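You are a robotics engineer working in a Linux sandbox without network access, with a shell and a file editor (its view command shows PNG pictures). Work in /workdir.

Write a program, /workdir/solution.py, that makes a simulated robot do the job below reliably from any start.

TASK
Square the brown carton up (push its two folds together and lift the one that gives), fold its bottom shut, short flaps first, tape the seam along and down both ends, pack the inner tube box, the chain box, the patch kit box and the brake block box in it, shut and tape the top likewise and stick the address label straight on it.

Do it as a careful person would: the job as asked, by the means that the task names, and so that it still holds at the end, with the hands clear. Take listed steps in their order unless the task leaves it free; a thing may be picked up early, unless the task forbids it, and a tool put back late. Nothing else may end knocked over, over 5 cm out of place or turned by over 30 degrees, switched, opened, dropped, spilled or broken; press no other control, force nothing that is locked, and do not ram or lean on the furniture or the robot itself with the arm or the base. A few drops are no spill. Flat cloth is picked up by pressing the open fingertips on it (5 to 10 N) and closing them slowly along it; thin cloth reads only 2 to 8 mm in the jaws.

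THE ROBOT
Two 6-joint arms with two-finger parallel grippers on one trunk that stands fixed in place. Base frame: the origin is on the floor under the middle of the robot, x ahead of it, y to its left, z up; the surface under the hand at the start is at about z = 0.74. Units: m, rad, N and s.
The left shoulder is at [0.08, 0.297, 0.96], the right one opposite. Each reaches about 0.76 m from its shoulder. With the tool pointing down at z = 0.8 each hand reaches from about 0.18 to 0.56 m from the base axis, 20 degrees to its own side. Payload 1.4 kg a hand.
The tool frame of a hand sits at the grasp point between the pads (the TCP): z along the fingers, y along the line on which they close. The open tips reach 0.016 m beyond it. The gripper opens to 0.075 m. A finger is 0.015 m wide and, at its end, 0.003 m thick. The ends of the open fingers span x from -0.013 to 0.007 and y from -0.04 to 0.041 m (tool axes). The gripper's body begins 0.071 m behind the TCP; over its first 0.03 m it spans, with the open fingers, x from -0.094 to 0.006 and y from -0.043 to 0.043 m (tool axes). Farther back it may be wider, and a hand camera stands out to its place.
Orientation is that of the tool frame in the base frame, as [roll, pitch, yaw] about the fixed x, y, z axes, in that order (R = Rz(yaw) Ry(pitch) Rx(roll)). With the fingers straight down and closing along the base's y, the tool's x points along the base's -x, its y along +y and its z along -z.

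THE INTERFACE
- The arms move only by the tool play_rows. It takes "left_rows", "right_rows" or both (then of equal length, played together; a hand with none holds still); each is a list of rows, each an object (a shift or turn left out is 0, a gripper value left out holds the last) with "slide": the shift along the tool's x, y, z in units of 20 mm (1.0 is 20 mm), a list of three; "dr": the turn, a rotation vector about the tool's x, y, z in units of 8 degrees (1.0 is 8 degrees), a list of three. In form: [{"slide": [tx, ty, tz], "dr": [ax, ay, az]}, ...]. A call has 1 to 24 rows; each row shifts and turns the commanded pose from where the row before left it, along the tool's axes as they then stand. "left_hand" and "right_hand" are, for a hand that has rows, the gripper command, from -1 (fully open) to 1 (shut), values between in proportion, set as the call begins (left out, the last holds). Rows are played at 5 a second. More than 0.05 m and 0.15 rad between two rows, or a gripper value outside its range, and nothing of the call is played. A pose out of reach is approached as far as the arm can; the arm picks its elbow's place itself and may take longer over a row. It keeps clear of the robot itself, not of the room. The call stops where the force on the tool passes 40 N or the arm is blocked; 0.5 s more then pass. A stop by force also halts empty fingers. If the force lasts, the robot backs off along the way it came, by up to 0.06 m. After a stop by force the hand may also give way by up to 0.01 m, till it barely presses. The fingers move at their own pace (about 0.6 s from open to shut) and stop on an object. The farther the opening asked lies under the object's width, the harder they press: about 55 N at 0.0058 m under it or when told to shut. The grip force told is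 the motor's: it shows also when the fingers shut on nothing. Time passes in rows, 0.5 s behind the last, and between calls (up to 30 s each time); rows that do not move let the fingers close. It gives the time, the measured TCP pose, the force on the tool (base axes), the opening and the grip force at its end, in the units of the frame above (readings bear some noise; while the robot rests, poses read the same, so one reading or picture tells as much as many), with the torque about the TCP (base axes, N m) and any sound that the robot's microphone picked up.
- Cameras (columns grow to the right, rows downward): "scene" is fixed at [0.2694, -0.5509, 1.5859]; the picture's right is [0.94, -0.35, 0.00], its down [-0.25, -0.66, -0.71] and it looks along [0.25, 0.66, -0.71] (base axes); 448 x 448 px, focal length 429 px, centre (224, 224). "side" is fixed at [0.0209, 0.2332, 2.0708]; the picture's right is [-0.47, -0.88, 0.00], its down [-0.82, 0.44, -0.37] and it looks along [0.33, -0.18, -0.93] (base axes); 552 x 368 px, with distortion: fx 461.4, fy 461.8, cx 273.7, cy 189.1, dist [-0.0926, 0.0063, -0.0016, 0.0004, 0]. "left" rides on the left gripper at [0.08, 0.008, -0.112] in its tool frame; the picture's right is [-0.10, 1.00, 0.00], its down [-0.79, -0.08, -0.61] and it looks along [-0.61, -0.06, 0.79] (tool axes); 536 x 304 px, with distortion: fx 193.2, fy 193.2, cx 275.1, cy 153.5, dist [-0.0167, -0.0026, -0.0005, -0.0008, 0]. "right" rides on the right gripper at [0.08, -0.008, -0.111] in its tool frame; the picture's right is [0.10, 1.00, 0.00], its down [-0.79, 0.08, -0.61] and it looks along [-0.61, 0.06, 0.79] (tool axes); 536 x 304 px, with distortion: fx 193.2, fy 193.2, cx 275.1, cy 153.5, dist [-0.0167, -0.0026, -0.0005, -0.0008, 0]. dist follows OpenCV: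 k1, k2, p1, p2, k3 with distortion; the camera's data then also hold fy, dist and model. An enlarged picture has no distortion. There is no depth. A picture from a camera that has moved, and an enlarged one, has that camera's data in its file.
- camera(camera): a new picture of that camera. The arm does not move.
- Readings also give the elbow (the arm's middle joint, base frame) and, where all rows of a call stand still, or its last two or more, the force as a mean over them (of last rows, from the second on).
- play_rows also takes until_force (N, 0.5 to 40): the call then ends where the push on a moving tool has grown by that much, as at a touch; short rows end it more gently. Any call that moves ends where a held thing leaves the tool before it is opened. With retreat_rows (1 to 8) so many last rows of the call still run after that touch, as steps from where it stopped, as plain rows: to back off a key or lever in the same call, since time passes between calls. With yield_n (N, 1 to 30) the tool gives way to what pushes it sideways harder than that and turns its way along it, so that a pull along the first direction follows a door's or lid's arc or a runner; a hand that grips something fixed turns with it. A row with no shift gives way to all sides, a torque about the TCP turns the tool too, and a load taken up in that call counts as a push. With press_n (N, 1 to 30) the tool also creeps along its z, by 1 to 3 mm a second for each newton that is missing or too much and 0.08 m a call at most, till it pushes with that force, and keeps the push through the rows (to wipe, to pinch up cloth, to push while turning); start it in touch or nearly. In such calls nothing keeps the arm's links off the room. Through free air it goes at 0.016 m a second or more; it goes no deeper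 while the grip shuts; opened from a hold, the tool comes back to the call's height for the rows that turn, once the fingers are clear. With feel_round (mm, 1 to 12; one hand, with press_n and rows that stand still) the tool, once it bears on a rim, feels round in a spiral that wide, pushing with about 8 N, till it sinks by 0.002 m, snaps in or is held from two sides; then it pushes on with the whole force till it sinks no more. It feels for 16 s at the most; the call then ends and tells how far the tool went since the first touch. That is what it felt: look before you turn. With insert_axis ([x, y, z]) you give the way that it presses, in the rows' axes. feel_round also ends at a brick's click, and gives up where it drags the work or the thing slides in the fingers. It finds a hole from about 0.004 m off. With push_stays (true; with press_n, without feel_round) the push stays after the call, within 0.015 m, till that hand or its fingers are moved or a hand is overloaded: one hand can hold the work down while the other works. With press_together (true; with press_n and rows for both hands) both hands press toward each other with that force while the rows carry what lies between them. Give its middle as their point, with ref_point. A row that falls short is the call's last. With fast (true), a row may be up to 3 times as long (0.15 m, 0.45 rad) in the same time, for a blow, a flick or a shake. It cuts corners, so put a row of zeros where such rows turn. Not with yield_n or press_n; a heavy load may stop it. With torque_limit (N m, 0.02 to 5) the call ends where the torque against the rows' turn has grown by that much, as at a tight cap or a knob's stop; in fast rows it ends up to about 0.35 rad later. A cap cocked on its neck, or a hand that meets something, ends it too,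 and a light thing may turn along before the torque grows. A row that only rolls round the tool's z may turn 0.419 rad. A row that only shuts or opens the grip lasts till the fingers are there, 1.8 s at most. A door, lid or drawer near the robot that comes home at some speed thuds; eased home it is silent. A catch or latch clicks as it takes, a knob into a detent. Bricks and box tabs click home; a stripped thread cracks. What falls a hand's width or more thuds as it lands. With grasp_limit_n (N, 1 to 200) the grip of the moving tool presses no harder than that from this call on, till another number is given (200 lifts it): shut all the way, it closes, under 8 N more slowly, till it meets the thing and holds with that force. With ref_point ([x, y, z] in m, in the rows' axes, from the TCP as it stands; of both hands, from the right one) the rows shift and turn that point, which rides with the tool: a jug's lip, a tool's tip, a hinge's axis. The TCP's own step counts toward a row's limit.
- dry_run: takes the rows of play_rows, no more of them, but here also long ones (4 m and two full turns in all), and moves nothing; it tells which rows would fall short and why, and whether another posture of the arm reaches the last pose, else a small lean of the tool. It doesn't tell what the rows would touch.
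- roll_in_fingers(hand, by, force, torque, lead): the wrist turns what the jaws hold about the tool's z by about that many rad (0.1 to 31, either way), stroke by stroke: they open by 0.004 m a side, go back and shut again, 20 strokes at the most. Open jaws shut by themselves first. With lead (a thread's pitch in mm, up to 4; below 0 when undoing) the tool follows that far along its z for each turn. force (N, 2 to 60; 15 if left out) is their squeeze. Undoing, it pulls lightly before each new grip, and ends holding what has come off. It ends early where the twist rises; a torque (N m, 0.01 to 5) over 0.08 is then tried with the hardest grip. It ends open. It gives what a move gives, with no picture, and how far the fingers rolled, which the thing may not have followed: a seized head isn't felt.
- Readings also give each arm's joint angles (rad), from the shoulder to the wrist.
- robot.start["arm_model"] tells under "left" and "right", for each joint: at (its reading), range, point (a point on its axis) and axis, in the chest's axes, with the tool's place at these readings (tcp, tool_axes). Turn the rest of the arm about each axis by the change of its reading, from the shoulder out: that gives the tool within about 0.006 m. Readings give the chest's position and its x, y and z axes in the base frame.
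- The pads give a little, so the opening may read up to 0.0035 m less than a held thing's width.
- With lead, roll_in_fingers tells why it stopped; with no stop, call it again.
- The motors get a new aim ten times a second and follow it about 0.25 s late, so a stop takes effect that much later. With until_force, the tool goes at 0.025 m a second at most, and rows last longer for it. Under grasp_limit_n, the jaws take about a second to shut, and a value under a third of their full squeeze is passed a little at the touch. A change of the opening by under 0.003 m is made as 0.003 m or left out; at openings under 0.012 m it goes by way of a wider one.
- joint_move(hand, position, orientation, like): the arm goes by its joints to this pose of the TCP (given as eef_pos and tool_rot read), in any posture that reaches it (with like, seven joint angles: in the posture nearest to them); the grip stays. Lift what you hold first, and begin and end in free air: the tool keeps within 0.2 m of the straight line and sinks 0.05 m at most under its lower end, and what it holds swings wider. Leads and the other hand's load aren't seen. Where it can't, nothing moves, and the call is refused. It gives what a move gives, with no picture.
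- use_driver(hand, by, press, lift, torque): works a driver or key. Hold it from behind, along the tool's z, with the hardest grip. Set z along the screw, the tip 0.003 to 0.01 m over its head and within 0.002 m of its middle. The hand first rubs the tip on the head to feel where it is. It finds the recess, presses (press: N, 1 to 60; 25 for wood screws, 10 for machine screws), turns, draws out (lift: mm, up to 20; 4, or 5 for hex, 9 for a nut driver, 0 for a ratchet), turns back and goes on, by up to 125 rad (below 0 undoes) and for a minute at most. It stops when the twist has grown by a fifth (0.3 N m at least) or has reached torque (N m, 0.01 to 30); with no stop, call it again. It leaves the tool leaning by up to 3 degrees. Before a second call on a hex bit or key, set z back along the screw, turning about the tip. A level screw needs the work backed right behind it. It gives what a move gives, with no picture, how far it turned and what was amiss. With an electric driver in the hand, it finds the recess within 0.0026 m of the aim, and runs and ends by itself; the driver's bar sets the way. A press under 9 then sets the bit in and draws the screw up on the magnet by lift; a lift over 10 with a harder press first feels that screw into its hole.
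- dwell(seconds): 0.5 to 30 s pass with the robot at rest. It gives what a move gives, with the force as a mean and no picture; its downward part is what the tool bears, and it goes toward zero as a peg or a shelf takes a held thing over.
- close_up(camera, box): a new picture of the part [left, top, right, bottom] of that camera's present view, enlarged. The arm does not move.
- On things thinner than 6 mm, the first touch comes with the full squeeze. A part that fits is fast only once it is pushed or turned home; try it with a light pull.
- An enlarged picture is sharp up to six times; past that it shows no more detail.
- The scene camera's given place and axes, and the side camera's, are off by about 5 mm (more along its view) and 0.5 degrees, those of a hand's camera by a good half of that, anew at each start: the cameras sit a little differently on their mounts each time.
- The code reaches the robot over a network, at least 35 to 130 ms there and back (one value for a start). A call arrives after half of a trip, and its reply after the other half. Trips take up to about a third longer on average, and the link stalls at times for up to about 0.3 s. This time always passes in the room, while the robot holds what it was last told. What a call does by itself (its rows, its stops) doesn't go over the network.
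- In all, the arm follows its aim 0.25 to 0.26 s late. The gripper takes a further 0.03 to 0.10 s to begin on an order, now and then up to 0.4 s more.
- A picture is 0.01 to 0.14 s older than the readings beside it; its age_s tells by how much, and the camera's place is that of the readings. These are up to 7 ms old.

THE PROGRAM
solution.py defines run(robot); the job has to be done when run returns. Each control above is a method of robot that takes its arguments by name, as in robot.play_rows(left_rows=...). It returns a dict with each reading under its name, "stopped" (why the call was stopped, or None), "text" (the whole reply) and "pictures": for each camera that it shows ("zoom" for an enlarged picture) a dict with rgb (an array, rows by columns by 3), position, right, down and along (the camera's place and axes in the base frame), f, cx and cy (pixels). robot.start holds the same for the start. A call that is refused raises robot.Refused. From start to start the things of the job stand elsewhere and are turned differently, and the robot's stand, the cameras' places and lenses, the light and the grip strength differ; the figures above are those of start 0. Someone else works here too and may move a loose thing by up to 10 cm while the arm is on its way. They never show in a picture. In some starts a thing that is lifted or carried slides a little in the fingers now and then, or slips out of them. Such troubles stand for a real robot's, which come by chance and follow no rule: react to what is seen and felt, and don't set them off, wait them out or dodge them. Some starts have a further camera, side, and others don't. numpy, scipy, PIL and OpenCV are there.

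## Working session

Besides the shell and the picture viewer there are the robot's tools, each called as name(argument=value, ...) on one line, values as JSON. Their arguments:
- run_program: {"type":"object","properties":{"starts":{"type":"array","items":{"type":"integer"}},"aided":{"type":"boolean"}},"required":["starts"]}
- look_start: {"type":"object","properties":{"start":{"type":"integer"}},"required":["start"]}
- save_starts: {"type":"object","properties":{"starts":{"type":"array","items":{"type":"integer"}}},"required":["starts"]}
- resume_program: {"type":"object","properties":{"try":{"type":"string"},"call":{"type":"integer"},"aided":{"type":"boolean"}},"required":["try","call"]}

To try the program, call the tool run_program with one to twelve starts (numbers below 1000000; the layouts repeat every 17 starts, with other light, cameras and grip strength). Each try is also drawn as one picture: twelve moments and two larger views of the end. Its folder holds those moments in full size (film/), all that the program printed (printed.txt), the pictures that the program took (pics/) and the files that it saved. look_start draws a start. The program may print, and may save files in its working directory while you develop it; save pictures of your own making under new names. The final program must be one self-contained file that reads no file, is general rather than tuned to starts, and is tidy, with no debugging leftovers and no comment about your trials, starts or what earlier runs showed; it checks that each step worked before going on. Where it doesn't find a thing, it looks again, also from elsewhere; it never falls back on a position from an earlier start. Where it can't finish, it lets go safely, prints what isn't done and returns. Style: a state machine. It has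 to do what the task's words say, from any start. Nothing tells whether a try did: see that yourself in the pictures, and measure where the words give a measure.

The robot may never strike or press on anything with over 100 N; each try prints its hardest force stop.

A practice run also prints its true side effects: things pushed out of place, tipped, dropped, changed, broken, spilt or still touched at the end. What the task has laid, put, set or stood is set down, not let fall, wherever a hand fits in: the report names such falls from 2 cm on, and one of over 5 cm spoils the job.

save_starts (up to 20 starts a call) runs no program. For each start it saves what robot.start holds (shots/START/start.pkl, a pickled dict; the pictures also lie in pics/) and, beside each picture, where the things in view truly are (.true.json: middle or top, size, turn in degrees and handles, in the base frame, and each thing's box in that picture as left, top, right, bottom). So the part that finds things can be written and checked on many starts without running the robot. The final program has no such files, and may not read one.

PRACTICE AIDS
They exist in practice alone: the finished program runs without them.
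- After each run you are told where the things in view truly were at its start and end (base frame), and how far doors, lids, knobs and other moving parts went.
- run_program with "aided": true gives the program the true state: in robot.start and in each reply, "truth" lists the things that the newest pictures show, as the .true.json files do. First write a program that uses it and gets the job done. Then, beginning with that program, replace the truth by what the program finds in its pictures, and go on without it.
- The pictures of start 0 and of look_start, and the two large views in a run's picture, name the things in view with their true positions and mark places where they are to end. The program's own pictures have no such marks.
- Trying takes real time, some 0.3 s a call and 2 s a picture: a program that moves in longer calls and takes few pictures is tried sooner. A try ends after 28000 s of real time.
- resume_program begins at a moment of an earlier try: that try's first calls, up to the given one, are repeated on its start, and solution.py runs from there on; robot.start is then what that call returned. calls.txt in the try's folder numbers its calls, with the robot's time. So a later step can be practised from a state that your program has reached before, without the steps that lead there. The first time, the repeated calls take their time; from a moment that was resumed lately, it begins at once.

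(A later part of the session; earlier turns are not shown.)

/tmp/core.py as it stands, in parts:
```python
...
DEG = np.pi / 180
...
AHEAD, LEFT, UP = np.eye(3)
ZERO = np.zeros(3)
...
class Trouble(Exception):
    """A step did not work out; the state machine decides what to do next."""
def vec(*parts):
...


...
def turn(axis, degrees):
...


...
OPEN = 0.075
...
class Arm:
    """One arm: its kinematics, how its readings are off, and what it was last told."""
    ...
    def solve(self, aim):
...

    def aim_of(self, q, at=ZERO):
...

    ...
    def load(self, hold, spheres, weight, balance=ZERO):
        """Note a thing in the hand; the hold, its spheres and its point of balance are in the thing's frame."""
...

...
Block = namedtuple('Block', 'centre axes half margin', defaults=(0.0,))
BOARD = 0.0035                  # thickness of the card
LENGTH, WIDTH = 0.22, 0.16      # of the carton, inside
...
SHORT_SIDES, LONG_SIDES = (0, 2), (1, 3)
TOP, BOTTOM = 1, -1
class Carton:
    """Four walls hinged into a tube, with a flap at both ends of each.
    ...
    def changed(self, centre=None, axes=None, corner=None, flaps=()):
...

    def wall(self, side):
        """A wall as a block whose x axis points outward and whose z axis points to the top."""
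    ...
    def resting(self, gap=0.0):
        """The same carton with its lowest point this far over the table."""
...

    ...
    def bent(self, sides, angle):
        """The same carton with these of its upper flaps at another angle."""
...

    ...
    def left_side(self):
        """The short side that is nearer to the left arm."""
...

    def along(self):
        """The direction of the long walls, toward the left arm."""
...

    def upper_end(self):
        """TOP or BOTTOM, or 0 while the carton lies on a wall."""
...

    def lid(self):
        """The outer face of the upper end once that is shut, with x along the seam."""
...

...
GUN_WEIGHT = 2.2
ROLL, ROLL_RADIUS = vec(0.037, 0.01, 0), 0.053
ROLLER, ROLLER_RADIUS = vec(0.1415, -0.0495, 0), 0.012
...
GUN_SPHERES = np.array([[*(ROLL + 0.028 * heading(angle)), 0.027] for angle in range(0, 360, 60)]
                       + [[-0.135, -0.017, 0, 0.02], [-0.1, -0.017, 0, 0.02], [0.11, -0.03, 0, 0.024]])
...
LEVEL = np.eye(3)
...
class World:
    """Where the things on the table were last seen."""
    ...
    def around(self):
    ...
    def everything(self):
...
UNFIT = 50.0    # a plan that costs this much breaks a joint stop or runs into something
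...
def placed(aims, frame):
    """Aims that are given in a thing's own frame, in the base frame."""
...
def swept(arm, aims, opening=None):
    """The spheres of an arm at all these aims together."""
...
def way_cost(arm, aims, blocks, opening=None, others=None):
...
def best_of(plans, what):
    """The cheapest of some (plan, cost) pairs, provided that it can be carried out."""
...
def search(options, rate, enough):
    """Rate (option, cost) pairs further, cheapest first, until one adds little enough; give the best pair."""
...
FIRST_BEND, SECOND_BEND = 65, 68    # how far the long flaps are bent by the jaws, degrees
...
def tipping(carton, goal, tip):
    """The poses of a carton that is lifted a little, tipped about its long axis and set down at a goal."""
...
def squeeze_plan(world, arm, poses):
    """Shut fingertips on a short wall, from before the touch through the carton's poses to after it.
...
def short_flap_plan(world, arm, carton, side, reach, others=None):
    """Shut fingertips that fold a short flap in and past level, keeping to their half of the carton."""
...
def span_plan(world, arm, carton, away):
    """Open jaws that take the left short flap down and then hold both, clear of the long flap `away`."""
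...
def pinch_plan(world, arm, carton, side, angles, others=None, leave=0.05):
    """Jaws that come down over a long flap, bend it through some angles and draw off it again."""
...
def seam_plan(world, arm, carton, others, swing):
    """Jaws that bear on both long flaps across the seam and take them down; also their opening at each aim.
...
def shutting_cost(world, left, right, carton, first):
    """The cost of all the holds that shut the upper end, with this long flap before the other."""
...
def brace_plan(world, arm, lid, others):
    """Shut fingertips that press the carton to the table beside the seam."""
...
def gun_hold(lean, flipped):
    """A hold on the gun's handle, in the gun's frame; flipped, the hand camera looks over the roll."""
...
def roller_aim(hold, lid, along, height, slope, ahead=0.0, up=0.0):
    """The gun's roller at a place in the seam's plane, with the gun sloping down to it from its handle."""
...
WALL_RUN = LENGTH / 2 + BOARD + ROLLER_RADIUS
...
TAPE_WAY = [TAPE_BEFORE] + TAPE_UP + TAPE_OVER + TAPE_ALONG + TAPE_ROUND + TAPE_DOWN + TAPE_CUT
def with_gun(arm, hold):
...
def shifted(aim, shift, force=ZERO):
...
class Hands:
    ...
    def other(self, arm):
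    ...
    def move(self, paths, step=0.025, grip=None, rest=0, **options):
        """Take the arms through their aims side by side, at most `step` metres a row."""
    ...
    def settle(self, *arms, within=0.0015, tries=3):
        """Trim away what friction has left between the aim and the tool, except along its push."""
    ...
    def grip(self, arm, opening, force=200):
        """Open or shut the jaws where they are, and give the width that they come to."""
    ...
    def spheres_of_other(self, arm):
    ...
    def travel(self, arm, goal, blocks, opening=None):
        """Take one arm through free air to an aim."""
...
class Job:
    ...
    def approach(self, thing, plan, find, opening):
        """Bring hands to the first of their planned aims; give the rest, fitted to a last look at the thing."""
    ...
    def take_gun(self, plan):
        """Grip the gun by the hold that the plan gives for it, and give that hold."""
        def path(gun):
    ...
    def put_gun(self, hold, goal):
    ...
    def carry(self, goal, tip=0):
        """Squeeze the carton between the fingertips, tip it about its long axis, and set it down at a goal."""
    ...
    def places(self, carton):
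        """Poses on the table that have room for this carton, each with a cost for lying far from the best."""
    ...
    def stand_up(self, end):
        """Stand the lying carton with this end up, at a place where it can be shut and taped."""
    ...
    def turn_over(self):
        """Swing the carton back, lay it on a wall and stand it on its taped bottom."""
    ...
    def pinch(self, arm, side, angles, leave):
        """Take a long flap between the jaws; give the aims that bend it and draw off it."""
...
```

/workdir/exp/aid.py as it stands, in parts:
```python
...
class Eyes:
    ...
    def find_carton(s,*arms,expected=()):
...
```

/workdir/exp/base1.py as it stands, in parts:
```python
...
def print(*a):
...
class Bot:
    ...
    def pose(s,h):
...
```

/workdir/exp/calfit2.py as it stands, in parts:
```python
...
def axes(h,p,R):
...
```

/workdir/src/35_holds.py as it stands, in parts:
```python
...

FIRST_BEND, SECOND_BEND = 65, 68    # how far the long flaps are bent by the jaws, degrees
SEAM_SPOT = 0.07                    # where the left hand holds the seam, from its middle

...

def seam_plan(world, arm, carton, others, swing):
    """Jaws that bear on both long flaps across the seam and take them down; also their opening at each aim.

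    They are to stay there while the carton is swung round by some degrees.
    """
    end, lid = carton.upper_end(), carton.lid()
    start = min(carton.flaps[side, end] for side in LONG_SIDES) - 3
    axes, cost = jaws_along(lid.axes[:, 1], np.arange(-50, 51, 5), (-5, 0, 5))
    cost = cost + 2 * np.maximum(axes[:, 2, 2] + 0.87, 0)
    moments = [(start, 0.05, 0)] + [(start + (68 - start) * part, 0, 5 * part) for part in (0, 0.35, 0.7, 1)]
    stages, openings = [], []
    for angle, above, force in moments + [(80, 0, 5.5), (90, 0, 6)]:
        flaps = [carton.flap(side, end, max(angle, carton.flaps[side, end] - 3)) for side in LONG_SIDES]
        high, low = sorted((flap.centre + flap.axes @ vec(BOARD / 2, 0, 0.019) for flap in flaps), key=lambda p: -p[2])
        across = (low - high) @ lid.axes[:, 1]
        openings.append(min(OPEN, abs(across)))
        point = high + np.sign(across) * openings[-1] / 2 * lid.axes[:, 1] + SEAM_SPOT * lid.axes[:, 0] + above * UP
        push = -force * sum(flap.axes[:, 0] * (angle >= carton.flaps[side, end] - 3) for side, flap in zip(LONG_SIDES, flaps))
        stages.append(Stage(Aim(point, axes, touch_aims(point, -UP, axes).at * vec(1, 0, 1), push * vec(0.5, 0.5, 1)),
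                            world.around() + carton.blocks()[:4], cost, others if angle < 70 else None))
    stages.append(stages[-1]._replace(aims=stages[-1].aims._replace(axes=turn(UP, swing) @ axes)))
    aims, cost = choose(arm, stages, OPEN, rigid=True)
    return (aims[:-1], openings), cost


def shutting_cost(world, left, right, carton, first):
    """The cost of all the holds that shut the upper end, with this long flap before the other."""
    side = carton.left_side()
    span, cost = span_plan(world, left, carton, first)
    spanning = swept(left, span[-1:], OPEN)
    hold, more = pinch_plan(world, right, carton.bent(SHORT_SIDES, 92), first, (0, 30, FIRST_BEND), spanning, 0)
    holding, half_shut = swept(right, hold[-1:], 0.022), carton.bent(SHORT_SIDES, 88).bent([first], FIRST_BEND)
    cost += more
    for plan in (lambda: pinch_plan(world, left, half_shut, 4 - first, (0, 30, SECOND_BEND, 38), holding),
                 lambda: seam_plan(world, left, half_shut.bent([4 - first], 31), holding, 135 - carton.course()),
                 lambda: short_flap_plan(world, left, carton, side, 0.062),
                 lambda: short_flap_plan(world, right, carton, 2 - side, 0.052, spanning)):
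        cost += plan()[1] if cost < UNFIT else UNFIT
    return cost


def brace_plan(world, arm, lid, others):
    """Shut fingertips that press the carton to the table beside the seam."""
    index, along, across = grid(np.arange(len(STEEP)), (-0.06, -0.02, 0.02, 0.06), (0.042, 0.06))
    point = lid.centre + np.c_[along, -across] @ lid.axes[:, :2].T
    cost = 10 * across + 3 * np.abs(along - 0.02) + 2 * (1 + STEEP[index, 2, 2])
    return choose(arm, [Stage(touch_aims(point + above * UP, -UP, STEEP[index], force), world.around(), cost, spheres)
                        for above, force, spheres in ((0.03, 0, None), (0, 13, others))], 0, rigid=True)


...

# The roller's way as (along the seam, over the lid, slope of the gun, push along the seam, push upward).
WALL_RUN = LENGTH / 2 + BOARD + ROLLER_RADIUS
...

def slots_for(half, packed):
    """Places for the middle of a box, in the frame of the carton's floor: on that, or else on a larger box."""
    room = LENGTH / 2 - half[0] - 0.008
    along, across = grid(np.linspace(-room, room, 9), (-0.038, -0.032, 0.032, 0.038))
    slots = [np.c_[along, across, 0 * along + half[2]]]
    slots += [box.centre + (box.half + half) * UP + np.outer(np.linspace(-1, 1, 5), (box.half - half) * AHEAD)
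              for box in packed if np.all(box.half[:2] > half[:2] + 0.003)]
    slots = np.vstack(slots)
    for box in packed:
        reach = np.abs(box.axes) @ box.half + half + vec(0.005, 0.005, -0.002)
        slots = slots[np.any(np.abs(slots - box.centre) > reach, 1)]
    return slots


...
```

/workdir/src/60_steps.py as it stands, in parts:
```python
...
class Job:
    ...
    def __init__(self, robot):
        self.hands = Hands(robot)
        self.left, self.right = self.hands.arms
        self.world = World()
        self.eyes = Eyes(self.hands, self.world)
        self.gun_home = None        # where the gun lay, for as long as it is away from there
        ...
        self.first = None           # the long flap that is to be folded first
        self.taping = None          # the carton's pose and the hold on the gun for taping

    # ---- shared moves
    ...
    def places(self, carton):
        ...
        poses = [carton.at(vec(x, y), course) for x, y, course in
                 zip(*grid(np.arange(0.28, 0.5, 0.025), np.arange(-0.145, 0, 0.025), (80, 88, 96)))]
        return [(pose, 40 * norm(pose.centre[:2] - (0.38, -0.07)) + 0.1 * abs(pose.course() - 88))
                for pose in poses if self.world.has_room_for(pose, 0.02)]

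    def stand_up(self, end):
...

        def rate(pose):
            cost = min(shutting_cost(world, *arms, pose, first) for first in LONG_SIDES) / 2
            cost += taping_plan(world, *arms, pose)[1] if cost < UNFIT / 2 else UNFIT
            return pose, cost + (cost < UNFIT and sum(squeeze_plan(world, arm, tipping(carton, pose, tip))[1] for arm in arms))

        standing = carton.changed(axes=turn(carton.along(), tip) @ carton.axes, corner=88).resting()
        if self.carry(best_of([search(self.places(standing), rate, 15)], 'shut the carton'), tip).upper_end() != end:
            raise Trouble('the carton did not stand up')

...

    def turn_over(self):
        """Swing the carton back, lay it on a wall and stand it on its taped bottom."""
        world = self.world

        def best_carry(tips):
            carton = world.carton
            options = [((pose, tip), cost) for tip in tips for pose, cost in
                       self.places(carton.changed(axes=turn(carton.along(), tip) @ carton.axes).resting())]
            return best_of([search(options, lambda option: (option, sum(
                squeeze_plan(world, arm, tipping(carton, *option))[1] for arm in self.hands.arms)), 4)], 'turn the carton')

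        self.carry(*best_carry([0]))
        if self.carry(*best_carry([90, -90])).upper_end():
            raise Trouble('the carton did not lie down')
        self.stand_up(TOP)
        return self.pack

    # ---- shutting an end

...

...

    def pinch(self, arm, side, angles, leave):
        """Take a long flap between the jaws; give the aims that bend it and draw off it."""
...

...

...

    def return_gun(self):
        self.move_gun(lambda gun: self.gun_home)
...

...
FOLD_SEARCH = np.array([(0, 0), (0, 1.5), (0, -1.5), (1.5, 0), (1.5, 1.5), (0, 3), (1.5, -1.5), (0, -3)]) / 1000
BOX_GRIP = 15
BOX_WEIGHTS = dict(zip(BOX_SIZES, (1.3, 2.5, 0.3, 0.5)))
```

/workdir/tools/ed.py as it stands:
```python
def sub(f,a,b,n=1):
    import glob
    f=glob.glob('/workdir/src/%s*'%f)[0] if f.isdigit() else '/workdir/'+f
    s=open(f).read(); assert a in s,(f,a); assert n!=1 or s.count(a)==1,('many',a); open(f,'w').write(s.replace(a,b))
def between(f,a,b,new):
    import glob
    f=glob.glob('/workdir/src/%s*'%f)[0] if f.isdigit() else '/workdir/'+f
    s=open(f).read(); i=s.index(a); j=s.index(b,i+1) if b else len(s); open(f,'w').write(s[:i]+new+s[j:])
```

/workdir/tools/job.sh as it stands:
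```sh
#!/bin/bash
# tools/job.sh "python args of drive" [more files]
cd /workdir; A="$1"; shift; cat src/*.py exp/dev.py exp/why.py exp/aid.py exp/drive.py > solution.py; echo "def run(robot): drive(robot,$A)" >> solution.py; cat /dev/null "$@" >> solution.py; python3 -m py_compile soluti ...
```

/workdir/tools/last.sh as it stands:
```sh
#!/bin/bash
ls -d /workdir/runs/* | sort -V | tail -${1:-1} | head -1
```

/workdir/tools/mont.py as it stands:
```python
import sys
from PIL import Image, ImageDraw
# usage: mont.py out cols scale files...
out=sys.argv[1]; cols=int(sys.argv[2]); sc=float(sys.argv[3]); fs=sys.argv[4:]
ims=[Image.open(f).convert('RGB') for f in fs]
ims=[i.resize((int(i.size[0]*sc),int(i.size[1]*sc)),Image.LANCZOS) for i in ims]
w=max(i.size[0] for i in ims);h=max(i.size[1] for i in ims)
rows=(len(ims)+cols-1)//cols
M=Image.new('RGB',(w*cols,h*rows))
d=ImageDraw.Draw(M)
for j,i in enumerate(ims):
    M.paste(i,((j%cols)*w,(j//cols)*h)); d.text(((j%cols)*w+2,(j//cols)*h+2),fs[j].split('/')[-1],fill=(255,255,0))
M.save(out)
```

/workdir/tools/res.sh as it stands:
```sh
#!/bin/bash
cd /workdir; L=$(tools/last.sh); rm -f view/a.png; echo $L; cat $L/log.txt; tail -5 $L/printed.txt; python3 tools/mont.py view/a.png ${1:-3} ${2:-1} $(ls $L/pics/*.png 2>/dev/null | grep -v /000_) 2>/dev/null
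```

```bash
cd /workdir; cat src/*.py exp/why.py > /tmp/core.py; echo MOCK=True >> /tmp/core.py; cat > /tmp/map.py <<'EOF'
import sys,time; sys.path.insert(0,'/tmp')
from core import *
L,R=Arm('left'),Arm('right'); W=World(); W.walls=[Block(vec(.4,.55,1),LEVEL,vec(1,.1,1),.03)]
end=int(sys.argv[1])
mk=lambda x,y,u:Carton(vec(x,y,.8),turn(UP,u)@turn(AHEAD,180*(end==BOTTOM)),88,{(s,e):90*(end==TOP and e==BOTTOM) for s in range(4) for e in(1,-1)}).resting()
for u in(82,92):
  for y in(-.14,-.09,-.04):
    for x in (.39,):
        C=mk(x,y,u); lid=C.lid(); t=[]
        for lean in(-20,-10,-3,5,12,20):
          for al in(0,10,20,30,42):
            last=[(.1,.012,al,.5,-4),(WALL_RUN,-.01,al,-4,0),(WALL_RUN,-.06,al+8*(al<40),-4,0)]; WHY.clear()
            h=gun_hold(lean,True); way=[roller_aim(h,lid,*m) for m in TAPE_WAY[:8]+last]; G=with_gun(R,h); c=way_cost(G,way,W.around())
            t.append((c+(brace_plan(W,L,lid,swept(G,way[-3:]))[1] if c<UNFIT else 100),lean,al,list(WHY)))
        print(end,u,y,'tape %.0f %d %d %s'%min(t),sum(a[0]<UNFIT for a in t))
        for f in(1,3):
            WHY.clear(); print('     shut','far' if C.wall(f).axes[0,0]>0 else 'near','%.0f'%shutting_cost(W,L,R,C,f),WHY)
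EOF
export OMP_NUM_THREADS=1; python3 /tmp/map.py -1 > /tmp/m1 & python3 /tmp/map.py 1 > /tmp/m2; wait; cat /tmp/m1 /tmp/m2 | cut -c1-250
```

```text
-1 82 -0.14 tape 2 -3 10 [] 8
     shut far 11 []
     shut near 386 ['span_plan left 63 of 5: 4:[ 0.34 -0.13  0.95] sph8/45 -11mm', 'pinch_plan right 123 of 5: 0:[ 0.31 -0.13  0.96] sph10/45 -34mm; 0:arm sph0/45 -31mm; 1:[ 0.38 -0.21  0.92] sph10/45 -1mm; 1:[ 0.31 -0.13  0.96] sph33/45 -10mm; 1:[ 0
-1 82 -0.09 tape 2 -10 10 [] 4
     shut far 11 []
     shut near 348 ['span_plan left 62 of 5: 4:[ 0.34 -0.08  0.95] sph19/45 -2mm', 'pinch_plan right 86 of 5: 0:[ 0.31 -0.08  0.96] sph4/45 -13mm; 3:[ 0.37 -0.2   0.87] sph6/45 -10mm; 3:[ 0.38 -0.16  0.92] sph6/45 -8mm; 3:arm sph11/45 -1mm; 4:[ 0.37 
-1 82 -0.04 tape 78 -10 42 ['brace_plan left 78 of 2: 1:arm sph42/45 -1mm'] 0
     shut far 214 ['pinch_plan left 63 of 6: 3:[0.41 0.07 0.87] sph27/45 -4mm; 3:[0.4  0.03 0.92] sph8/45 -7mm; 3:[ 0.43 -0.05  0.94] sph9/45 -10mm']
     shut near 12 []
-1 92 -0.14 tape 1 -3 0 [] 8
     shut far 287 ['pinch_plan right 86 of 5: 0:[ 0.47 -0.14  0.96] sph7/45 -11mm; 3:[ 0.39 -0.25  0.87] sph20/45 -9mm; 3:[ 0.39 -0.21  0.92] sph20/45 -13mm; 3:[ 0.31 -0.14  0.96] sph35/45 -6mm; 3:arm sph13/45 -6mm; 4:[ 0.39 -0.25  0.87] sph20/45 -9m
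     shut near 400 ['span_plan left 63 of 5: 4:[ 0.34 -0.14  0.95] sph8/45 -11mm', 'pinch_plan right 137 of 5: 0:[ 0.31 -0.14  0.96] sph35/45 -18mm; 0:[ 0.31 -0.14  0.96] sph35/45 -55mm; 0:arm sph33/45 -59mm; 1:[ 0.31 -0.14  0.87] sph35/45 -18mm; 1:[
-1 92 -0.09 tape 1 -3 0 [] 8
     shut far 12 []
     shut near 383 ['span_plan left 63 of 5: 4:[ 0.34 -0.09  0.95] sph19/45 -8mm', 'pinch_plan right 121 of 5: 0:[ 0.31 -0.09  0.96] sph33/45 -4mm; 0:[ 0.31 -0.09  0.96] sph10/45 -39mm; 0:arm sph12/45 -17mm; 1:[ 0.39 -0.2   0.87] sph23/45 -4mm; 1:[ 0
-1 92 -0.04 tape 2 -10 20 [] 3
     shut far 11 []
     shut near 288 ['pinch_plan right 87 of 5: 0:[ 0.31 -0.04  0.96] sph4/45 -16mm; 3:[ 0.39 -0.15  0.87] sph6/45 -12mm; 3:[ 0.39 -0.11  0.92] sph6/45 -10mm; 4:[ 0.39 -0.15  0.87] sph6/45 -12mm; 4:[ 0.39 -0.11  0.92] sph6/45 -10mm']
1 82 -0.14 tape 2 5 20 [] 2
     shut near 349 ['span_plan left 62 of 5: 4:[ 0.34 -0.14  0.87] sph8/45 -2mm', 'pinch_plan right 86 of 5: 0:[ 0.31 -0.13  0.88] sph4/45 -16mm; 3:[ 0.37 -0.25  0.79] sph6/45 -10mm; 3:[ 0.38 -0.21  0.84] sph6/45 -7mm; 4:[ 0.37 -0.25  0.79] sph6/45 -
     shut far 212 ['pinch_plan left 61 of 6: 3:[ 0.43 -0.14  0.86] sph4/45 -3mm']
1 82 -0.09 tape 85 5 42 ['brace_plan left 84 of 2: 1:arm sph30/45 -20mm'] 0
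     shut near 12 []
     shut far 213 ['pinch_plan left 61 of 6: 3:[ 0.43 -0.09  0.86] sph4/45 -3mm']
1 82 -0.04 tape 2 -3 42 [] 1
     shut near 10 []
     shut far 215 ['pinch_plan left 63 of 6: 3:[0.41 0.07 0.79] sph8/45 -3mm; 3:[0.4  0.03 0.84] sph8/45 -3mm; 3:[ 0.43 -0.04  0.86] sph9/45 -13mm']
1 92 -0.14 tape 2 5 20 [] 6
     shut near 383 ['span_plan left 63 of 5: 4:[ 0.34 -0.14  0.87] sph8/45 -8mm', 'pinch_plan right 121 of 5: 0:[ 0.31 -0.15  0.88] sph10/45 -30mm; 0:arm sph35/45 -31mm; 1:[ 0.31 -0.15  0.88] sph33/45 -32mm; 1:[ 0.31 -0.15  0.88] sph33/45 -35mm; 1:ar
     shut far 212 ['pinch_plan left 60 of 6: 3:[ 0.43 -0.14  0.86] sph4/45 -3mm']
1 92 -0.09 tape 2 5 10 [] 5
     shut near 313 ['pinch_plan right 112 of 5: 0:[ 0.31 -0.1   0.88] sph7/45 -29mm; 1:[ 0.39 -0.2   0.79] sph10/45 -6mm; 1:[ 0.39 -0.16  0.84] sph10/45 -5mm; 2:[ 0.31 -0.1   0.79] sph10/45 -2mm; 2:[ 0.39 -0.2   0.79] sph10/45 -6mm; 2:[ 0.39 -0.16  0
     shut far 212 ['pinch_plan left 60 of 6: 3:[ 0.43 -0.09  0.86] sph4/45 -4mm']
1 92 -0.04 tape 2 -3 30 [] 2
     shut near 286 ['pinch_plan right 85 of 5: 0:[ 0.31 -0.05  0.88] sph4/45 -13mm; 3:[ 0.39 -0.15  0.79] sph6/45 -7mm; 3:[ 0.39 -0.11  0.84] sph6/45 -5mm; 4:[ 0.39 -0.15  0.79] sph6/45 -7mm; 4:[ 0.39 -0.11  0.84] sph6/45 -5mm']
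     shut far 212 ['pinch_plan left 61 of 6: 3:[ 0.43 -0.04  0.86] sph6/45 -3mm']
```

```bash
cd /workdir; cat > /tmp/map.py <<'EOF'
import sys,time; sys.path.insert(0,'/tmp')
from core import *
L,R=Arm('left'),Arm('right'); W=World(); W.walls=[Block(vec(.4,.55,1),LEVEL,vec(1,.1,1),.03)]
end=1
mk=lambda x,y,u:Carton(vec(x,y,.8),turn(UP,u)@turn(AHEAD,180*(end==BOTTOM)),88,{(s,e):90*(end==TOP and e==BOTTOM) for s in range(4) for e in(1,-1)}).resting()
C=mk(.39,-.1,87); lid=C.lid()
for lean in(-10,-3,5,12):
  for al in(10,20,30,42):
    last=[(.1,.012,al,.5,-4),(WALL_RUN,-.01,al,-4,0),(WALL_RUN,-.06,al+8*(al<40),-4,0)]; WHY.clear()
    h=gun_hold(lean,True); way=[roller_aim(h,lid,*m) for m in TAPE_WAY[:8]+last]; G=with_gun(R,h); c=way_cost(G,way,W.around())
    p,b=brace_plan(W,L,lid,swept(G,way[-3:]))
    print(lean,al,'%.0f %.0f'%(c,b),(G.solve(way[2])/DEG).round(),(G.solve(way[-1])/DEG).round(),(L.solve(p[1])/DEG).round(),[w.split(': ',1)[1][:70] for w in WHY])
EOF
OMP_NUM_THREADS=1 python3 /tmp/map.py
```

```text
-10 10 69 1 [ 24.  -2. 176. -95. -26. -10.] [ 71.  77.  61. -56. -65. -79.] [-50.  49.  63.  53.  -3.  89.] ['0:joints[ 16  -7 177 -95 -18  -9]; 1:joints[ 24  -4 175 -97 -26 -11]; ']
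-10 20 69 1 [ 24.  -2. 176. -95. -26. -10.] [ 71.  69.  72. -62. -65. -72.] [-50.  49.  63.  53.  -3.  89.] ['0:joints[ 16  -7 177 -95 -18  -9]; 1:joints[ 24  -4 175 -97 -26 -11]; ']
-10 30 69 2 [ 24.  -2. 176. -95. -26. -10.] [ 70.  61.  83. -68. -64. -65.] [-53.  38.  91.  23.  11. 100.] ['0:joints[ 16  -7 177 -95 -18  -9]; 1:joints[ 24  -4 175 -97 -26 -11]; ']
-10 42 69 81 [ 24.  -2. 176. -95. -26. -10.] [ 70.  58.  87. -71. -64. -63.] [-56.  45.  79.  29.  13.  97.] ['0:joints[ 16  -7 177 -95 -18  -9]; 1:joints[ 24  -4 175 -97 -26 -11]; ', '1:arm sph43/45 -13mm']
-3 10 1 1 [ 25. -19. 172. -67. -27.  -7.] [ 72.  81.  51. -44. -72. -75.] [-50.  49.  63.  53.  -3.  89.] []
-3 20 1 1 [ 25. -19. 172. -67. -27.  -7.] [ 71.  70.  65. -49. -71. -66.] [-50.  49.  63.  53.  -3.  89.] []
-3 30 1 2 [ 25. -19. 172. -67. -27.  -7.] [ 70.  60.  78. -54. -71. -57.] [-53.  38.  91.  23.  11. 100.] []
-3 42 1 80 [ 25. -19. 172. -67. -27.  -7.] [ 70.  57.  83. -55. -71. -54.] [-53.  38.  91.  23.  11. 100.] ['1:arm sph41/45 -9mm']
5 10 59 1 [ 24. -28. 166. -42. -27.  -2.] [ 72.  88.  31. -20. -79. -64.] [-40.  52.  59.  55.  -5. -81.] ['9:joints[ 72  94  13 -11 -84 -79]']
5 20 1 1 [ 24. -28. 166. -42. -27.  -2.] [ 71.  72.  53. -23. -78. -51.] [-50.  49.  63.  53.  -3.  89.] []
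5 30 1 1 [ 24. -28. 166. -42. -27.  -2.] [ 70.  60.  68. -25. -77. -39.] [-46.  43.  74.  33.   8. -34.] []
5 42 1 83 [ 24. -28. 166. -42. -27.  -2.] [ 70.  56.  73. -25. -76. -34.] [-49.  39.  85.  27.  -6.  70.] ['1:arm sph42/45 -19mm']
12 10 69 1 [ 23. -30. 159. -25. -27.   1.] [ 71.  91.  14.  26. -84. -31.] [-50.  49.  63.  53.  -3.  89.] ['8:joints[ 71  89  13  10 -84 -50]; 9:joints[ 71  90  13  19 -90 -53]; ']
12 20 69 1 [ 23. -30. 159. -25. -27.   1.] [ 71.  86.  14.  35. -82. -18.] [-53.  38.  91.  23.  11. 100.] ['8:joints[ 71  82  13  29 -82 -29]; 9:joints[ 71  84  13  39 -89 -32]; ']
12 30 59 79 [ 23. -30. 159. -25. -27.   1.] [ 70.  67.  43.  24. -79.  -9.] [-44.  40.  82.  37. -21. 102.] ['9:joints[ 70  79  13  47 -86 -21]', '1:arm sph42/45 -7mm']
12 42 1 98 [ 23. -30. 159. -25. -27.   1.] [ 69.  61.  52.  20. -78.  -6.] [-35.  39.  83.  30. -12. -38.] ['1:arm sph42/45 -45mm']
```

```bash
cd /workdir/tools; python3 - <<'EOF'
from ed import *
between('35',"# The roller's way as",'def slots_for','''# Places of the roller, as (along the seam, over the lid, slope of the gun, push along the seam, push upward).
WALL_RUN = LENGTH / 2 + BOARD + ROLLER_RADIUS
TAPE_BEFORE = (-WALL_RUN - 0.02, -0.058, 79, 0, 0)
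TAPE_UP = [(-WALL_RUN, -0.058, 79, 0, 0), (-WALL_RUN, -0.06, 79, 4, 0), (-WALL_RUN, -0.015, 79, 4, 0),
           (-WALL_RUN, -0.003, 79, 2.5, 0), (-0.122, 0.0085, 79, 2, -1.5), (-0.1135, 0.012, 79, 1, -4),
           (-0.015, 0.012, 92, 1, -4.5)]


def tape_along(slope):
    return [(0.03, 0.012, 70, 1, -4.5), (0.06, 0.012, 45, 1, -4.5), (0.085, 0.012, slope, 0.5, -4)]


def tape_down(slope):
    return [(0.108, 0.012, slope, 0.5, -4), (0.122, 0.0085, slope, 0, -1), (WALL_RUN, -0.006, slope, 0, 0),
            (WALL_RUN, -0.008, slope, -4, 0), (WALL_RUN, -0.06, slope + 8, -4, -0.5)]


def tape_cut(slope):
    return [(WALL_RUN, -0.06, slope + 8, 0, 0), (WALL_RUN + 0.045, -0.012, slope + 8, 0, 0)]


def with_gun(arm, hold):
    loaded = copy(arm)
    loaded.load(hold, GUN_SPHERES, GUN_WEIGHT, ROLL)
    loaded.opening = 0.02
    return loaded


def taping_plan(world, left, right, lid, holds):
    """A hold on the gun and its slope at the far wall, low enough for the left arm to reach over it."""
    options, blocks = [], world.around()
    for hold in holds:
        loaded = with_gun(right, hold)
        start = way_cost(loaded, [roller_aim(hold, lid, *place) for place in [TAPE_BEFORE] + TAPE_UP], blocks)
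        for slope in range(0, 36, 5) if start < UNFIT else (20,):
            way = [roller_aim(hold, lid, *place) for place in tape_along(slope) + tape_down(slope) + tape_cut(slope)]
            options.append(((hold, slope, swept(loaded, way[3::2])), start + way_cost(loaded, way, blocks) + 0.02 * slope))
    return search(options, lambda option: (option[:2], brace_plan(world, left, lid, option[2])[1]), 2.5)


TAPING_HOLDS = [gun_hold(lean, True) for lean in range(-12, 13, 3)]


''')
between('35','def seam_plan','    end, lid = carton.upper_end(), carton.lid()','''def seam_plan(world, arm, carton, others, taping):
    """Jaws that bear on both long flaps across the seam and take them down; also their opening at each aim.

    They keep clear of the other arm, first as it holds a flap and then as it comes taping.
    """
''')
sub('35',"others if angle < 70 else None))\n    stages.append(stages[-1]._replace(aims=stages[-1].aims._replace(axes=turn(UP, swing) @ axes)))\n","others if angle < 90 else taping))\n")
sub('35',"cost, others if angle < 90 else taping))","cost, taping if angle == 90 else others if angle < 70 else None))")
sub('35',"return (aims[:-1], openings), cost","return (aims, openings), cost")
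between('35','def shutting_cost','def brace_plan','''def second_bend_plan(world, arm, carton, side, others):
    """The second long flap bent as far as the first one leaves room for, and eased back."""
    start = carton.flaps[side, carton.upper_end()]
    return search([(angle, (68 - angle) / 2) for angle in (68, 63, 58)], lambda angle: pinch_plan(
        world, arm, carton, side, [*np.linspace(start, angle, 5), 0.55 * angle], others), 5)


def shutting_cost(world, left, right, carton, first):
    """The cost of all the holds that shut the upper end, with this long flap before the other."""
    side = carton.left_side()
    span, cost = span_plan(world, left, carton, first)
    spanning = swept(left, span[-1:], OPEN)
    hold, more = pinch_plan(world, right, carton.bent(SHORT_SIDES, 92), first, (0, 30, FIRST_BEND), spanning, 0)
    holding, half_shut = swept(right, hold[-1:], 0.022), carton.bent(SHORT_SIDES, 88).bent([first], FIRST_BEND)
    cost += more
    for plan in (lambda: second_bend_plan(world, left, half_shut, 4 - first, holding),
                 lambda: seam_plan(world, left, half_shut.bent([4 - first], 30), holding, None),
                 lambda: short_flap_plan(world, left, carton, side, 0.062),
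                 lambda: short_flap_plan(world, right, carton, 2 - side, 0.052, spanning)):
        cost += plan()[1] if cost < UNFIT else UNFIT
    return cost


''')
sub('35',"FIRST_BEND, SECOND_BEND = 65, 68    # how far the long flaps are bent by the jaws, degrees\nSEAM_SPOT = 0.07                    #","FIRST_BEND = 65     # how far the first long flap is bent by the jaws, degrees\nSEAM_SPOT = 0.07    #")
sub('60',"            cost = min(shutting_cost(world, *arms, pose, first) for first in LONG_SIDES) / 2\n            cost += taping_plan(world, *arms, pose)[1] if cost < UNFIT / 2 else UNFIT\n",
"            cost = taping_plan(world, *arms, pose.lid(), TAPING_HOLDS)[1]\n            cost += cost < UNFIT and min(shutting_cost(world, *arms, pose, first) for first in LONG_SIDES)\n")
sub('60',"rate, 15)]","rate, 22)]")
sub('60',"np.arange(-0.145, 0, 0.025), (80, 88, 96))","np.arange(-0.155, 0, 0.025), (82, 88, 94))")
sub('60',"(0.38, -0.07))","(0.385, -0.105))")
between('60','    def pinch(','    def return_gun','''    def pinch(self, arm, plan):
        """Take a long flap between the jaws; give the aims that bend it and draw off it."""
        others = self.hands.spheres_of_other(arm)
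        way, = self.approach(self.world.carton, lambda carton: {arm: best_of([plan(carton, others)], 'bend a flap')},
                             self.eyes.find_carton, 0.034)
        self.hands.move({arm: way[:2]}, step=0.012)
        if self.hands.grip(arm, 0) < 0.0012:
            raise Trouble('the jaws missed a flap')
        return way[2:]

    def fold_long_flaps(self):
        """Bend the long flaps in, the first over the held short ones, and press both down across the seam."""
        hands, world, left, right = self.hands, self.world, self.left, self.right
        first, second, end = self.first, 4 - self.first, world.carton.upper_end()
        way = self.pinch(right, lambda carton, others: pinch_plan(
            world, right, carton, first, [*np.linspace(carton.flaps[first, end], 55, 5), FIRST_BEND], others, 0))
        hands.move({right: way[:-2]}, step=0.008)
        hands.move({left: shifted(left.aim, 0.1 * UP + 0.01 * world.carton.wall(second).axes[:, 0])})
        hands.move({right: way[-1]}, step=0.008)
        self.eyes.find_carton(left, expected=[world.carton.bent([first], FIRST_BEND).bent(SHORT_SIDES, 88)])
        way = self.pinch(left, lambda carton, others: second_bend_plan(world, left, carton, second, others))
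        hands.move({left: way[:-1]}, step=0.008)
        hands.grip(left, 0.025)
        hands.move({left: way[-1]})
        carton = self.eyes.find_carton(left, expected=[world.carton.bent([second], 30)])
        hold = TAPING_HOLDS[3]
        taping = swept(with_gun(right, hold), [roller_aim(hold, carton.lid(), *TAPE_UP[-1])])
        way, openings = best_of([seam_plan(world, left, carton, hands.spheres_of_other(left), taping)], 'hold the seam')
        hands.travel(left, way[0], world.everything(), OPEN)
        hands.settle(left)
        for i, (aim, opening) in enumerate(zip(way[1:], openings[1:])):
            if i == 4:
                hands.grip(right, 0.022)
                edge = LENGTH / 2 + (right.aim.point - carton.centre) @ carton.along()
                hands.move({right: shifted(right.aim, -(edge + 0.055) * carton.along())}, step=0.01)
            hands.move({left: aim}, step=0.008, grip={left: opening})
        carton = self.eyes.find_carton(left, right, expected=[carton.bent(range(4), 90)])
        if min(carton.flaps[k, end] for k in LONG_SIDES) < 82:
            raise Trouble('the long flaps did not go down')
        return self.tape

    def tape(self):
        """Roll the tape up one end wall, along the seam and down the other end wall, and tear it off."""
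        hands, world, left, right = self.hands, self.world, self.left, self.right
        ready = world.gun
        hold, _ = best_of([taping_plan(world, left, right, world.carton.lid(), TAPING_HOLDS)], 'tape the seam')
        hold = self.take_gun(lambda gun: hold)
        hands.move({right: shifted(right.aim, 0.08 * UP)}, step=0.015)
        _, slope = best_of([taping_plan(world, left, right, world.carton.lid(), [hold])], 'tape the seam')

        def roll(*places):
            return [roller_aim(hold, world.carton.lid(), *place) for place in places]

        hands.travel(right, *roll(TAPE_BEFORE), world.everything())
        hands.settle(right)
        self.eyes.find_carton(left, right)
        hands.move({right: roll(TAPE_BEFORE, *TAPE_UP)}, step=0.007)
        hands.move({left: [shifted(left.aim, ZERO), shifted(left.aim, 0.03 * UP + 0.05 * world.carton.along())]}, step=0.012)
        hands.travel(left, left.aim_of(RAISED), world.everything(), 0)
        self.eyes.find_carton(left, right)
        hands.move({right: roll(*tape_along(slope))}, step=0.008)
        self.eyes.find_carton(left, right)
        brace = best_of([brace_plan(world, left, world.carton.lid(), swept(right, roll(*tape_down(slope), *tape_cut(slope))))],
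                        'brace the carton')
        hands.travel(left, brace[0], world.everything())
        hands.settle(left)
        hands.move({left: [shifted(brace[1], ZERO), brace[1]]}, step=0.006)
        self.eyes.find_carton(left, right)
        for part in tape_down(slope) + tape_cut(slope):
            hands.move({right: roll(part)}, step=0.007)
            self.eyes.find_carton(left, right)
        self.taped.add(world.carton.upper_end())
        hands.move({left: [shifted(brace[1], ZERO), brace[0]]}, step=0.01)
        hands.travel(left, left.aim_of(RAISED), world.everything())
        hands.travel(right, shifted(placed(hold, ready), 0.08 * UP), world.everything())
        self.put_gun(hold, ready)
        return self.return_gun if TOP in self.taped else self.turn_over

''')
sub('60',"        self.taping = None          # the carton's pose and the hold on the gun for taping\n","")
sub('60',"BOX_GRIP = 15\n","BOX_GRIP = 15\nRAISED = vec(5, -25, 80, 80, 0, 0) * DEG\n")
EOF
cd ..; tools/job.sh "None"; OMP_NUM_THREADS=1 python3 tools/mock.py 14 | cut -c1-200
```

```text
=== #0 lay_gun_ready t=0 cpu=0 [ 0.4   -0.12   0.746] yaw 90/0 z [1. 0. 0.] th 2 
=== #14 square_up t=0 cpu=0 [ 0.4   -0.12   0.746] yaw 90/0 z [1. 0. 0.] th 2 
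=== #41 stand_on_top t=0 cpu=5 [ 0.4   -0.108  0.823] yaw 90/0 z [1. 0. 0.] th 84 
=== #50 fold_short_flaps t=0 cpu=7 [ 0.38  -0.105  0.871] yaw 88/-0 z [-0.  0. -1.] th 84 
=== #64 fold_long_flaps t=0 cpu=8 [ 0.38  -0.105  0.871] yaw 88/-0 z [-0.  0. -1.] th 84 B0=95 B2=95
=== #96 tape t=0 cpu=9 [ 0.38  -0.105  0.871] yaw 88/-0 z [-0.  0. -1.] th 84 B0=90 B1=90 B2=90 B3=90
=== #142 turn_over t=0 cpu=10 [ 0.38  -0.105  0.871] yaw 88/-0 z [-0.  0. -1.] th 84 B0=90 B1=90 B2=90 B3=90
=== #170 pack t=0 cpu=15 [ 0.38  -0.105  0.792] yaw 88/0 z [ 0. -0.  1.] th 84 B0=90 B1=90 B2=90 B3=90
TROUBLE
no posture serves to pack the inner tube box
#171
['pack:1332', 'approach:1013', 'plan:1328', 'best_of:524']
pack_plan left 77 of 4: 1:[0.38 0.01 0.88] sph31/45 -3mm; 1:[ 0.46 -0.1   0.88] sph9/45 -2mm; 2:[ 0.46 -0.1   0.88] sph9/45 -2mm
l [0.382 0.037 0.804] err [-3  4  1] dq [ 0. -0.  0. -0. -0.  0.] F [0. 0. 0.] w 0.0000
r [ 0.384 -0.109  0.79 ] err [ 4 -4 -2] dq [-0. -0.  0. -0.  0. -0.] F [-0. -0.  0.] w 0.0000
=== end #171
mock ok: 171 calls 1354 rows ~390 s, cpu 15.6
```

```bash
cd /workdir/tools; python3 - <<'EOF'
from ed import *
between('60','    def turn_over','    # ---- shutting an end','''    def turn_over(self):
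        """Lay the carton on a wall, and from there stand it on its taped bottom."""
        world, carton = self.world, self.world.carton

        def rate(option):
            return option, sum(squeeze_plan(world, arm, tipping(carton, *option))[1] for arm in self.hands.arms)

        if carton.upper_end():
            options = [((pose, tip), cost) for tip in (90, -90) for pose, cost in
                       self.places(carton.changed(axes=turn(carton.along(), tip) @ carton.axes).resting())]
            if self.carry(*best_of([search(options, rate, 4)], 'turn the carton')).upper_end():
                raise Trouble('the carton did not lie down')
        self.stand_up(TOP)
        return self.pack

''')
EOF
cd ..; tools/job.sh "'/workdir/runs/073_start14/state85.pkl','pack',state='tape'"; OMP_NUM_THREADS=1 python3 tools/mock.py runs/073_start14/state85.pkl | cut -c1-200
```

```text
=== #85 tape t=194 cpu=0 [ 0.394 -0.082  0.871] yaw 85/-0 z [ 0. -0. -1.] th 88 B0=90 B1=90 B2=90 T3=2 B3=90
=== #130 turn_over t=194 cpu=3 [ 0.394 -0.082  0.871] yaw 85/-0 z [ 0. -0. -1.] th 88 B0=90 B1=90 B2=90 T3=2 B3=90
=== end #151
mock ok: 66 calls 610 rows ~168 s, cpu 6.6
```

resume_program(try="073_start14", call=85, aided=true)

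```text
start 14: the program ran to its end; ended at 267 s after 32 calls; force stops 0; side effects: spares carton back bottom is still touched; spares gun is still touched; picture: runs/074_start14/film.png
truly, at the start (base frame, m): brown carton middle [0.4, -0.04, 0.742], turned -90.0 degrees; inner tube box middle [0.32, 0.155, 0.761], turned 2.0 degrees; brown carton inside top [0.355, -0.04, 0.823], turned -90.0 degrees; chain box middle [0.298, 0.248, 0.755], turned 59.0 degrees; patch kit box middle [0.45, 0.15, 0.752], turned -93.0 degrees; brake block box middle [0.423, 0.265, 0.755], turned -76.0 degrees; address label middle [0.575, 0.19, 0.815], turned -90.0 degrees; brown carton left bottom flap middle [0.313, -0.01, 0.748], turned to 0.0 degrees (shut 90.0, open 0.0); brown carton front bottom flap middle [0.309, -0.04, 0.742], turned to 0.0 degrees (shut 90.0, open 0.0); brown carton back bottom flap middle [0.309, -0.2, 0.751], turned to 0.0 degrees (shut 90.0, open 0.0); brown carton left wall middle [0.4, -0.01, 0.748], turned to 2.0 degrees (shut 90.0, open 0.0); brown carton right bottom flap middle [0.312, -0.23, 0.745], turned to -0.0 degrees (shut 90.0, open 0.0); brown carton back wall middle [0.4, -0.2, 0.751], turned to 178.0 degrees (shut 90.0, open 0.0); brown carton right wall middle [0.4, -0.23, 0.745], turned to 2.0 degrees (shut 90.0, open 0.0); brown carton left top flap middle [0.487, -0.01, 0.748], turned to 0.0 degrees (shut 90.0, open 0.0); brown carton front top flap middle [0.491, -0.04, 0.742], turned to 0.0 degrees (shut 90.0, open 0.0)
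truly, at the end (base frame, m): brown carton middle [0.312, -0.073, 0.871], turned -95.0 degrees; inner tube box middle [0.32, 0.155, 0.761], turned 2.0 degrees; brown carton inside top [0.393, -0.08, 0.916], turned -95.0 degrees; chain box middle [0.298, 0.248, 0.755], turned 59.0 degrees; patch kit box middle [0.45, 0.15, 0.752], turned -93.0 degrees; brake block box middle [0.423, 0.265, 0.755], turned -76.0 degrees; address label middle [0.575, 0.19, 0.815], turned -90.0 degrees; brown carton back bottom flap middle [0.434, -0.088, 0.922], turned to 90.3 degrees (shut 90.0, open 0.0); brown carton left bottom flap middle [0.398, -0.011, 0.918], turned to 90.0 degrees (shut 90.0, open 0.0); brown carton front bottom flap middle [0.353, -0.076, 0.922], turned to 90.3 degrees (shut 90.0, open 0.0); brown carton back wall middle [0.475, -0.091, 0.871], turned to 91.8 degrees (shut 90.0, open 0.0); red tape gun middle [0.404, 0.132, 0.997], turned -95.0 degrees; brown carton right bottom flap middle [0.389, -0.153, 0.918], turned to 90.0 degrees (shut 90.0, open 0.0); brown carton left wall middle [0.403, 0.029, 0.871], turned to 88.2 degrees (shut 90.0, open 0.0); brown carton right wall middle [0.384, -0.194, 0.871], turned to 88.2 degrees (shut 90.0, open 0.0); brown carton back top flap middle [0.473, -0.091, 0.78], turned to 2.3 degrees (shut 90.0, open 0.0)
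truly, parts that move: brown carton left bottom flap turns from 90 (shut) to 0 (open) degrees: 0 at the start, 0 to 114.3 on the way, 90 at the end; brown carton front bottom flap turns from 90 (shut) to 0 (open) degrees: 0 at the start, -5.1 to 90.3 on the way, 90.3 at the end; brown carton back bottom flap turns from 90 (shut) to 0 (open) degrees: 0 at the start, -4.5 to 90.3 on the way, 90.3 at the end; brown carton left wall turns from 90 (shut) to 0 (open) degrees: 2 at the start, 2 to 113.3 on the way, 88.2 at the end; brown carton right bottom flap turns from 90 (shut) to 0 (open) degrees: -0 at the start, -0 to 107.7 on the way, 90 at the end; brown carton back wall turns from 90 (shut) to 0 (open) degrees: 178 at the start, 66.7 to 178 on the way, 91.8 at the end; brown carton right wall turns from 90 (shut) to 0 (open) degrees: 2 at the start, 2 to 113.3 on the way, 88.2 at the end; brown carton left top flap turns from 90 (shut) to 0 (open) degrees: 0 at the start, 0 to 0 on the way, -0 at the end
```

```bash
cd /workdir; tools/res.sh 2 1 | cut -c1-200
```

```text
/workdir/runs/074_start14
=== #85 tape t=194 cpu=0 
#88 red tape gun [0.42, -0.513, 0.769] 39.0 0 exp [ 0.42  -0.513  0.769] 39
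#99 tape [ 0.396 -0.082  0.871] yaw 85/0 z [-0.  0. -1.] th 88 B0=90 B1=90 B2=90 T3=-3 B3=90 off 3
       l [ 0.385 -0.006  0.919] err [-4  3 -7] dq [0.1 1.2 1.3 2.6 3.1 0.4] F [  0.8   0.6 -11.4] w 0.0430
       r [ 0.384 -0.227  0.864] err [ 1  0 -1] dq [ 0.2 -0.2 -0.7 -2.2  0.8 -0.5] F [-2.1  0.6  1.7] w 0.0217
   #100 None ['heard: rip, rip']
   #101 None ['heard: rip']
#103 tape [ 0.393 -0.082  0.871] yaw 85/-0 z [-0. -0. -1.] th 88 B0=90 B1=90 B2=90 T3=-3 B3=90 off 4
       r [ 0.392 -0.095  0.93 ] err [-3  2 -6] dq [ 0.2  0.4 -0.2  0.6 -0.1 -0.6] F [-1.6  0.2 -1.6] w 0.0217
   #104 None ['heard: rip, rip, rip']
   #105 None ['heard: rip, rip']
#105 tape [ 0.392 -0.082  0.871] yaw 85/0 z [ 0.  0. -1.] th 88 B0=90 B1=90 B2=90 T3=-3 B3=90 off 1
       r [ 0.399 -0.002  0.939] err [-1 -5  3] dq [ 0.2  0.8 -0.8 -1.2 -0.8  3.2] F [-1.3  1.2 -3.6] w 0.0217
#110 tape [ 0.393 -0.082  0.871] yaw 85/-0 z [ 0. -0. -1.] th 88 B0=90 T1=2 B1=90 B2=90 T3=-3 B3=90 off 1
       l [ 0.429 -0.062  0.913] err [ -6   3 -11] dq [ 0.3  1.2  2.1  8.8 -5.1 -1. ] F [ -0.4   0.2 -13.6] w 0.0000
       r [ 0.399 -0.001  0.938] err [-1 -4  3] dq [ 0.1  0.3 -0.1 -1.6 -0.6  3.3] F [-0.8  0.9 -3.9] w 0.0217
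   #111 None ['heard: rip']
#111 tape [ 0.393 -0.082  0.871] yaw 85/-0 z [ 0. -0. -1.] th 88 B0=90 T1=2 B1=90 B2=90 T3=-3 B3=90 off 0
       l [ 0.429 -0.062  0.913] err [ -6   3 -11] dq [ 0.3  1.2  2.1  8.8 -5.2 -1.1] F [ -0.4   0.1 -13.7] w 0.0000
       r [0.4   0.021 0.939] err [-1 -4  3] dq [ 0.1  0.5 -0.6 -0.5 -0.6  3.8] F [-0.4  0.4 -4.4] w 0.0217
#112 tape [ 0.393 -0.082  0.871] yaw 85/0 z [ 0.  0. -1.] th 88 B0=90 T1=2 B1=90 B2=90 T3=-3 B3=90 off 0
       l [ 0.429 -0.062  0.913] err [ -6   3 -11] dq [ 0.3  1.1  2.1  8.8 -5.2 -1.1] F [ -0.5   0.2 -13.6] w 0.0000
       r [0.4   0.04  0.929] err [-3  0 -3] dq [-0.1  0.4 -1.1  1.   0.  -1.9] F [ 0.1 -0.7 -0.4] w 0.0217
#113 tape [ 0.393 -0.082  0.871] yaw 85/0 z [ 0.  0. -1.] th 88 B0=90 T1=2 B1=90 B2=90 T3=-3 B3=90 off 0
       l [ 0.429 -0.062  0.913] err [ -6   3 -11] dq [ 0.3  1.1  2.1  8.8 -5.2 -1.1] F [ -0.5   0.2 -13.6] w 0.0000
       r [0.4   0.043 0.916] err [-3  0 -2] dq [-0.   0.2 -1.  -0.4  1.3 -2.8] F [0.4 0.2 1. ] w 0.0217
   #114 None ['heard: rip']
#114 tape [ 0.393 -0.082  0.871] yaw 85/0 z [ 0.  0. -1.] th 88 B0=90 T1=2 B1=90 B2=90 T3=-3 B3=90 off 0
       l [ 0.429 -0.062  0.913] err [ -6   3 -11] dq [ 0.3  1.1  2.2  8.8 -5.2 -1.1] F [ -0.4   0.1 -13.7] w 0.0000
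       r [0.398 0.035 0.914] err [-5 -7 -1] dq [-0.2  0.1 -0.3  3.  -2.3 -5.6] F [-0.3 -3.6  0.8] w 0.0217
   #115 None ['right hand out of reach, approached as far as the arm can: row 4 (row 4: the arm would meet the other arm; short by 0.005 m and 0.017 rad)', 'heard: rip']
TROUBLE
a move was cut short: out of reach
#115
['tape:1304', 'move:941']
taping_plan right 59 of 10: 9:joints[ 72  87  13 -17 -66 -84]
taping_plan right 59 of 10: 9:joints[ 72  85  13 -18 -66 -81]
brace_plan left 79 of 2: 1:arm sph42/45 -7mm
l [ 0.429 -0.062  0.913] err [ -6   3 -11] dq [ 0.3  1.1  2.2  8.8 -5.2 -1.1] F [ -0.4   0.1 -13.7] w 0.0000
r [0.415 0.185 1.018] err [0 0 0] dq [0. 0. 0. 0. 0. 0.] F [-0.   0.  -1.9] w 0.0217
#115 drive [ 0.394 -0.082  0.871] yaw 85/0 z [ 0.  0. -1.] th 88 B0=90 T1=2 B1=90 B2=90 T3=-3 B3=90 off 0
       l [ 0.429 -0.062  0.913] err [ -6   3 -11] dq [ 0.3  1.1  2.2  8.8 -5.2 -1.1] F [ -0.4   0.1 -13.7] w 0.0000
       r [0.415 0.185 1.018] err [0 0 0] dq [0. 0. 0. 0. 0. 0.] F [-0.   0.  -1.9] w 0.0217
=== end #117
```

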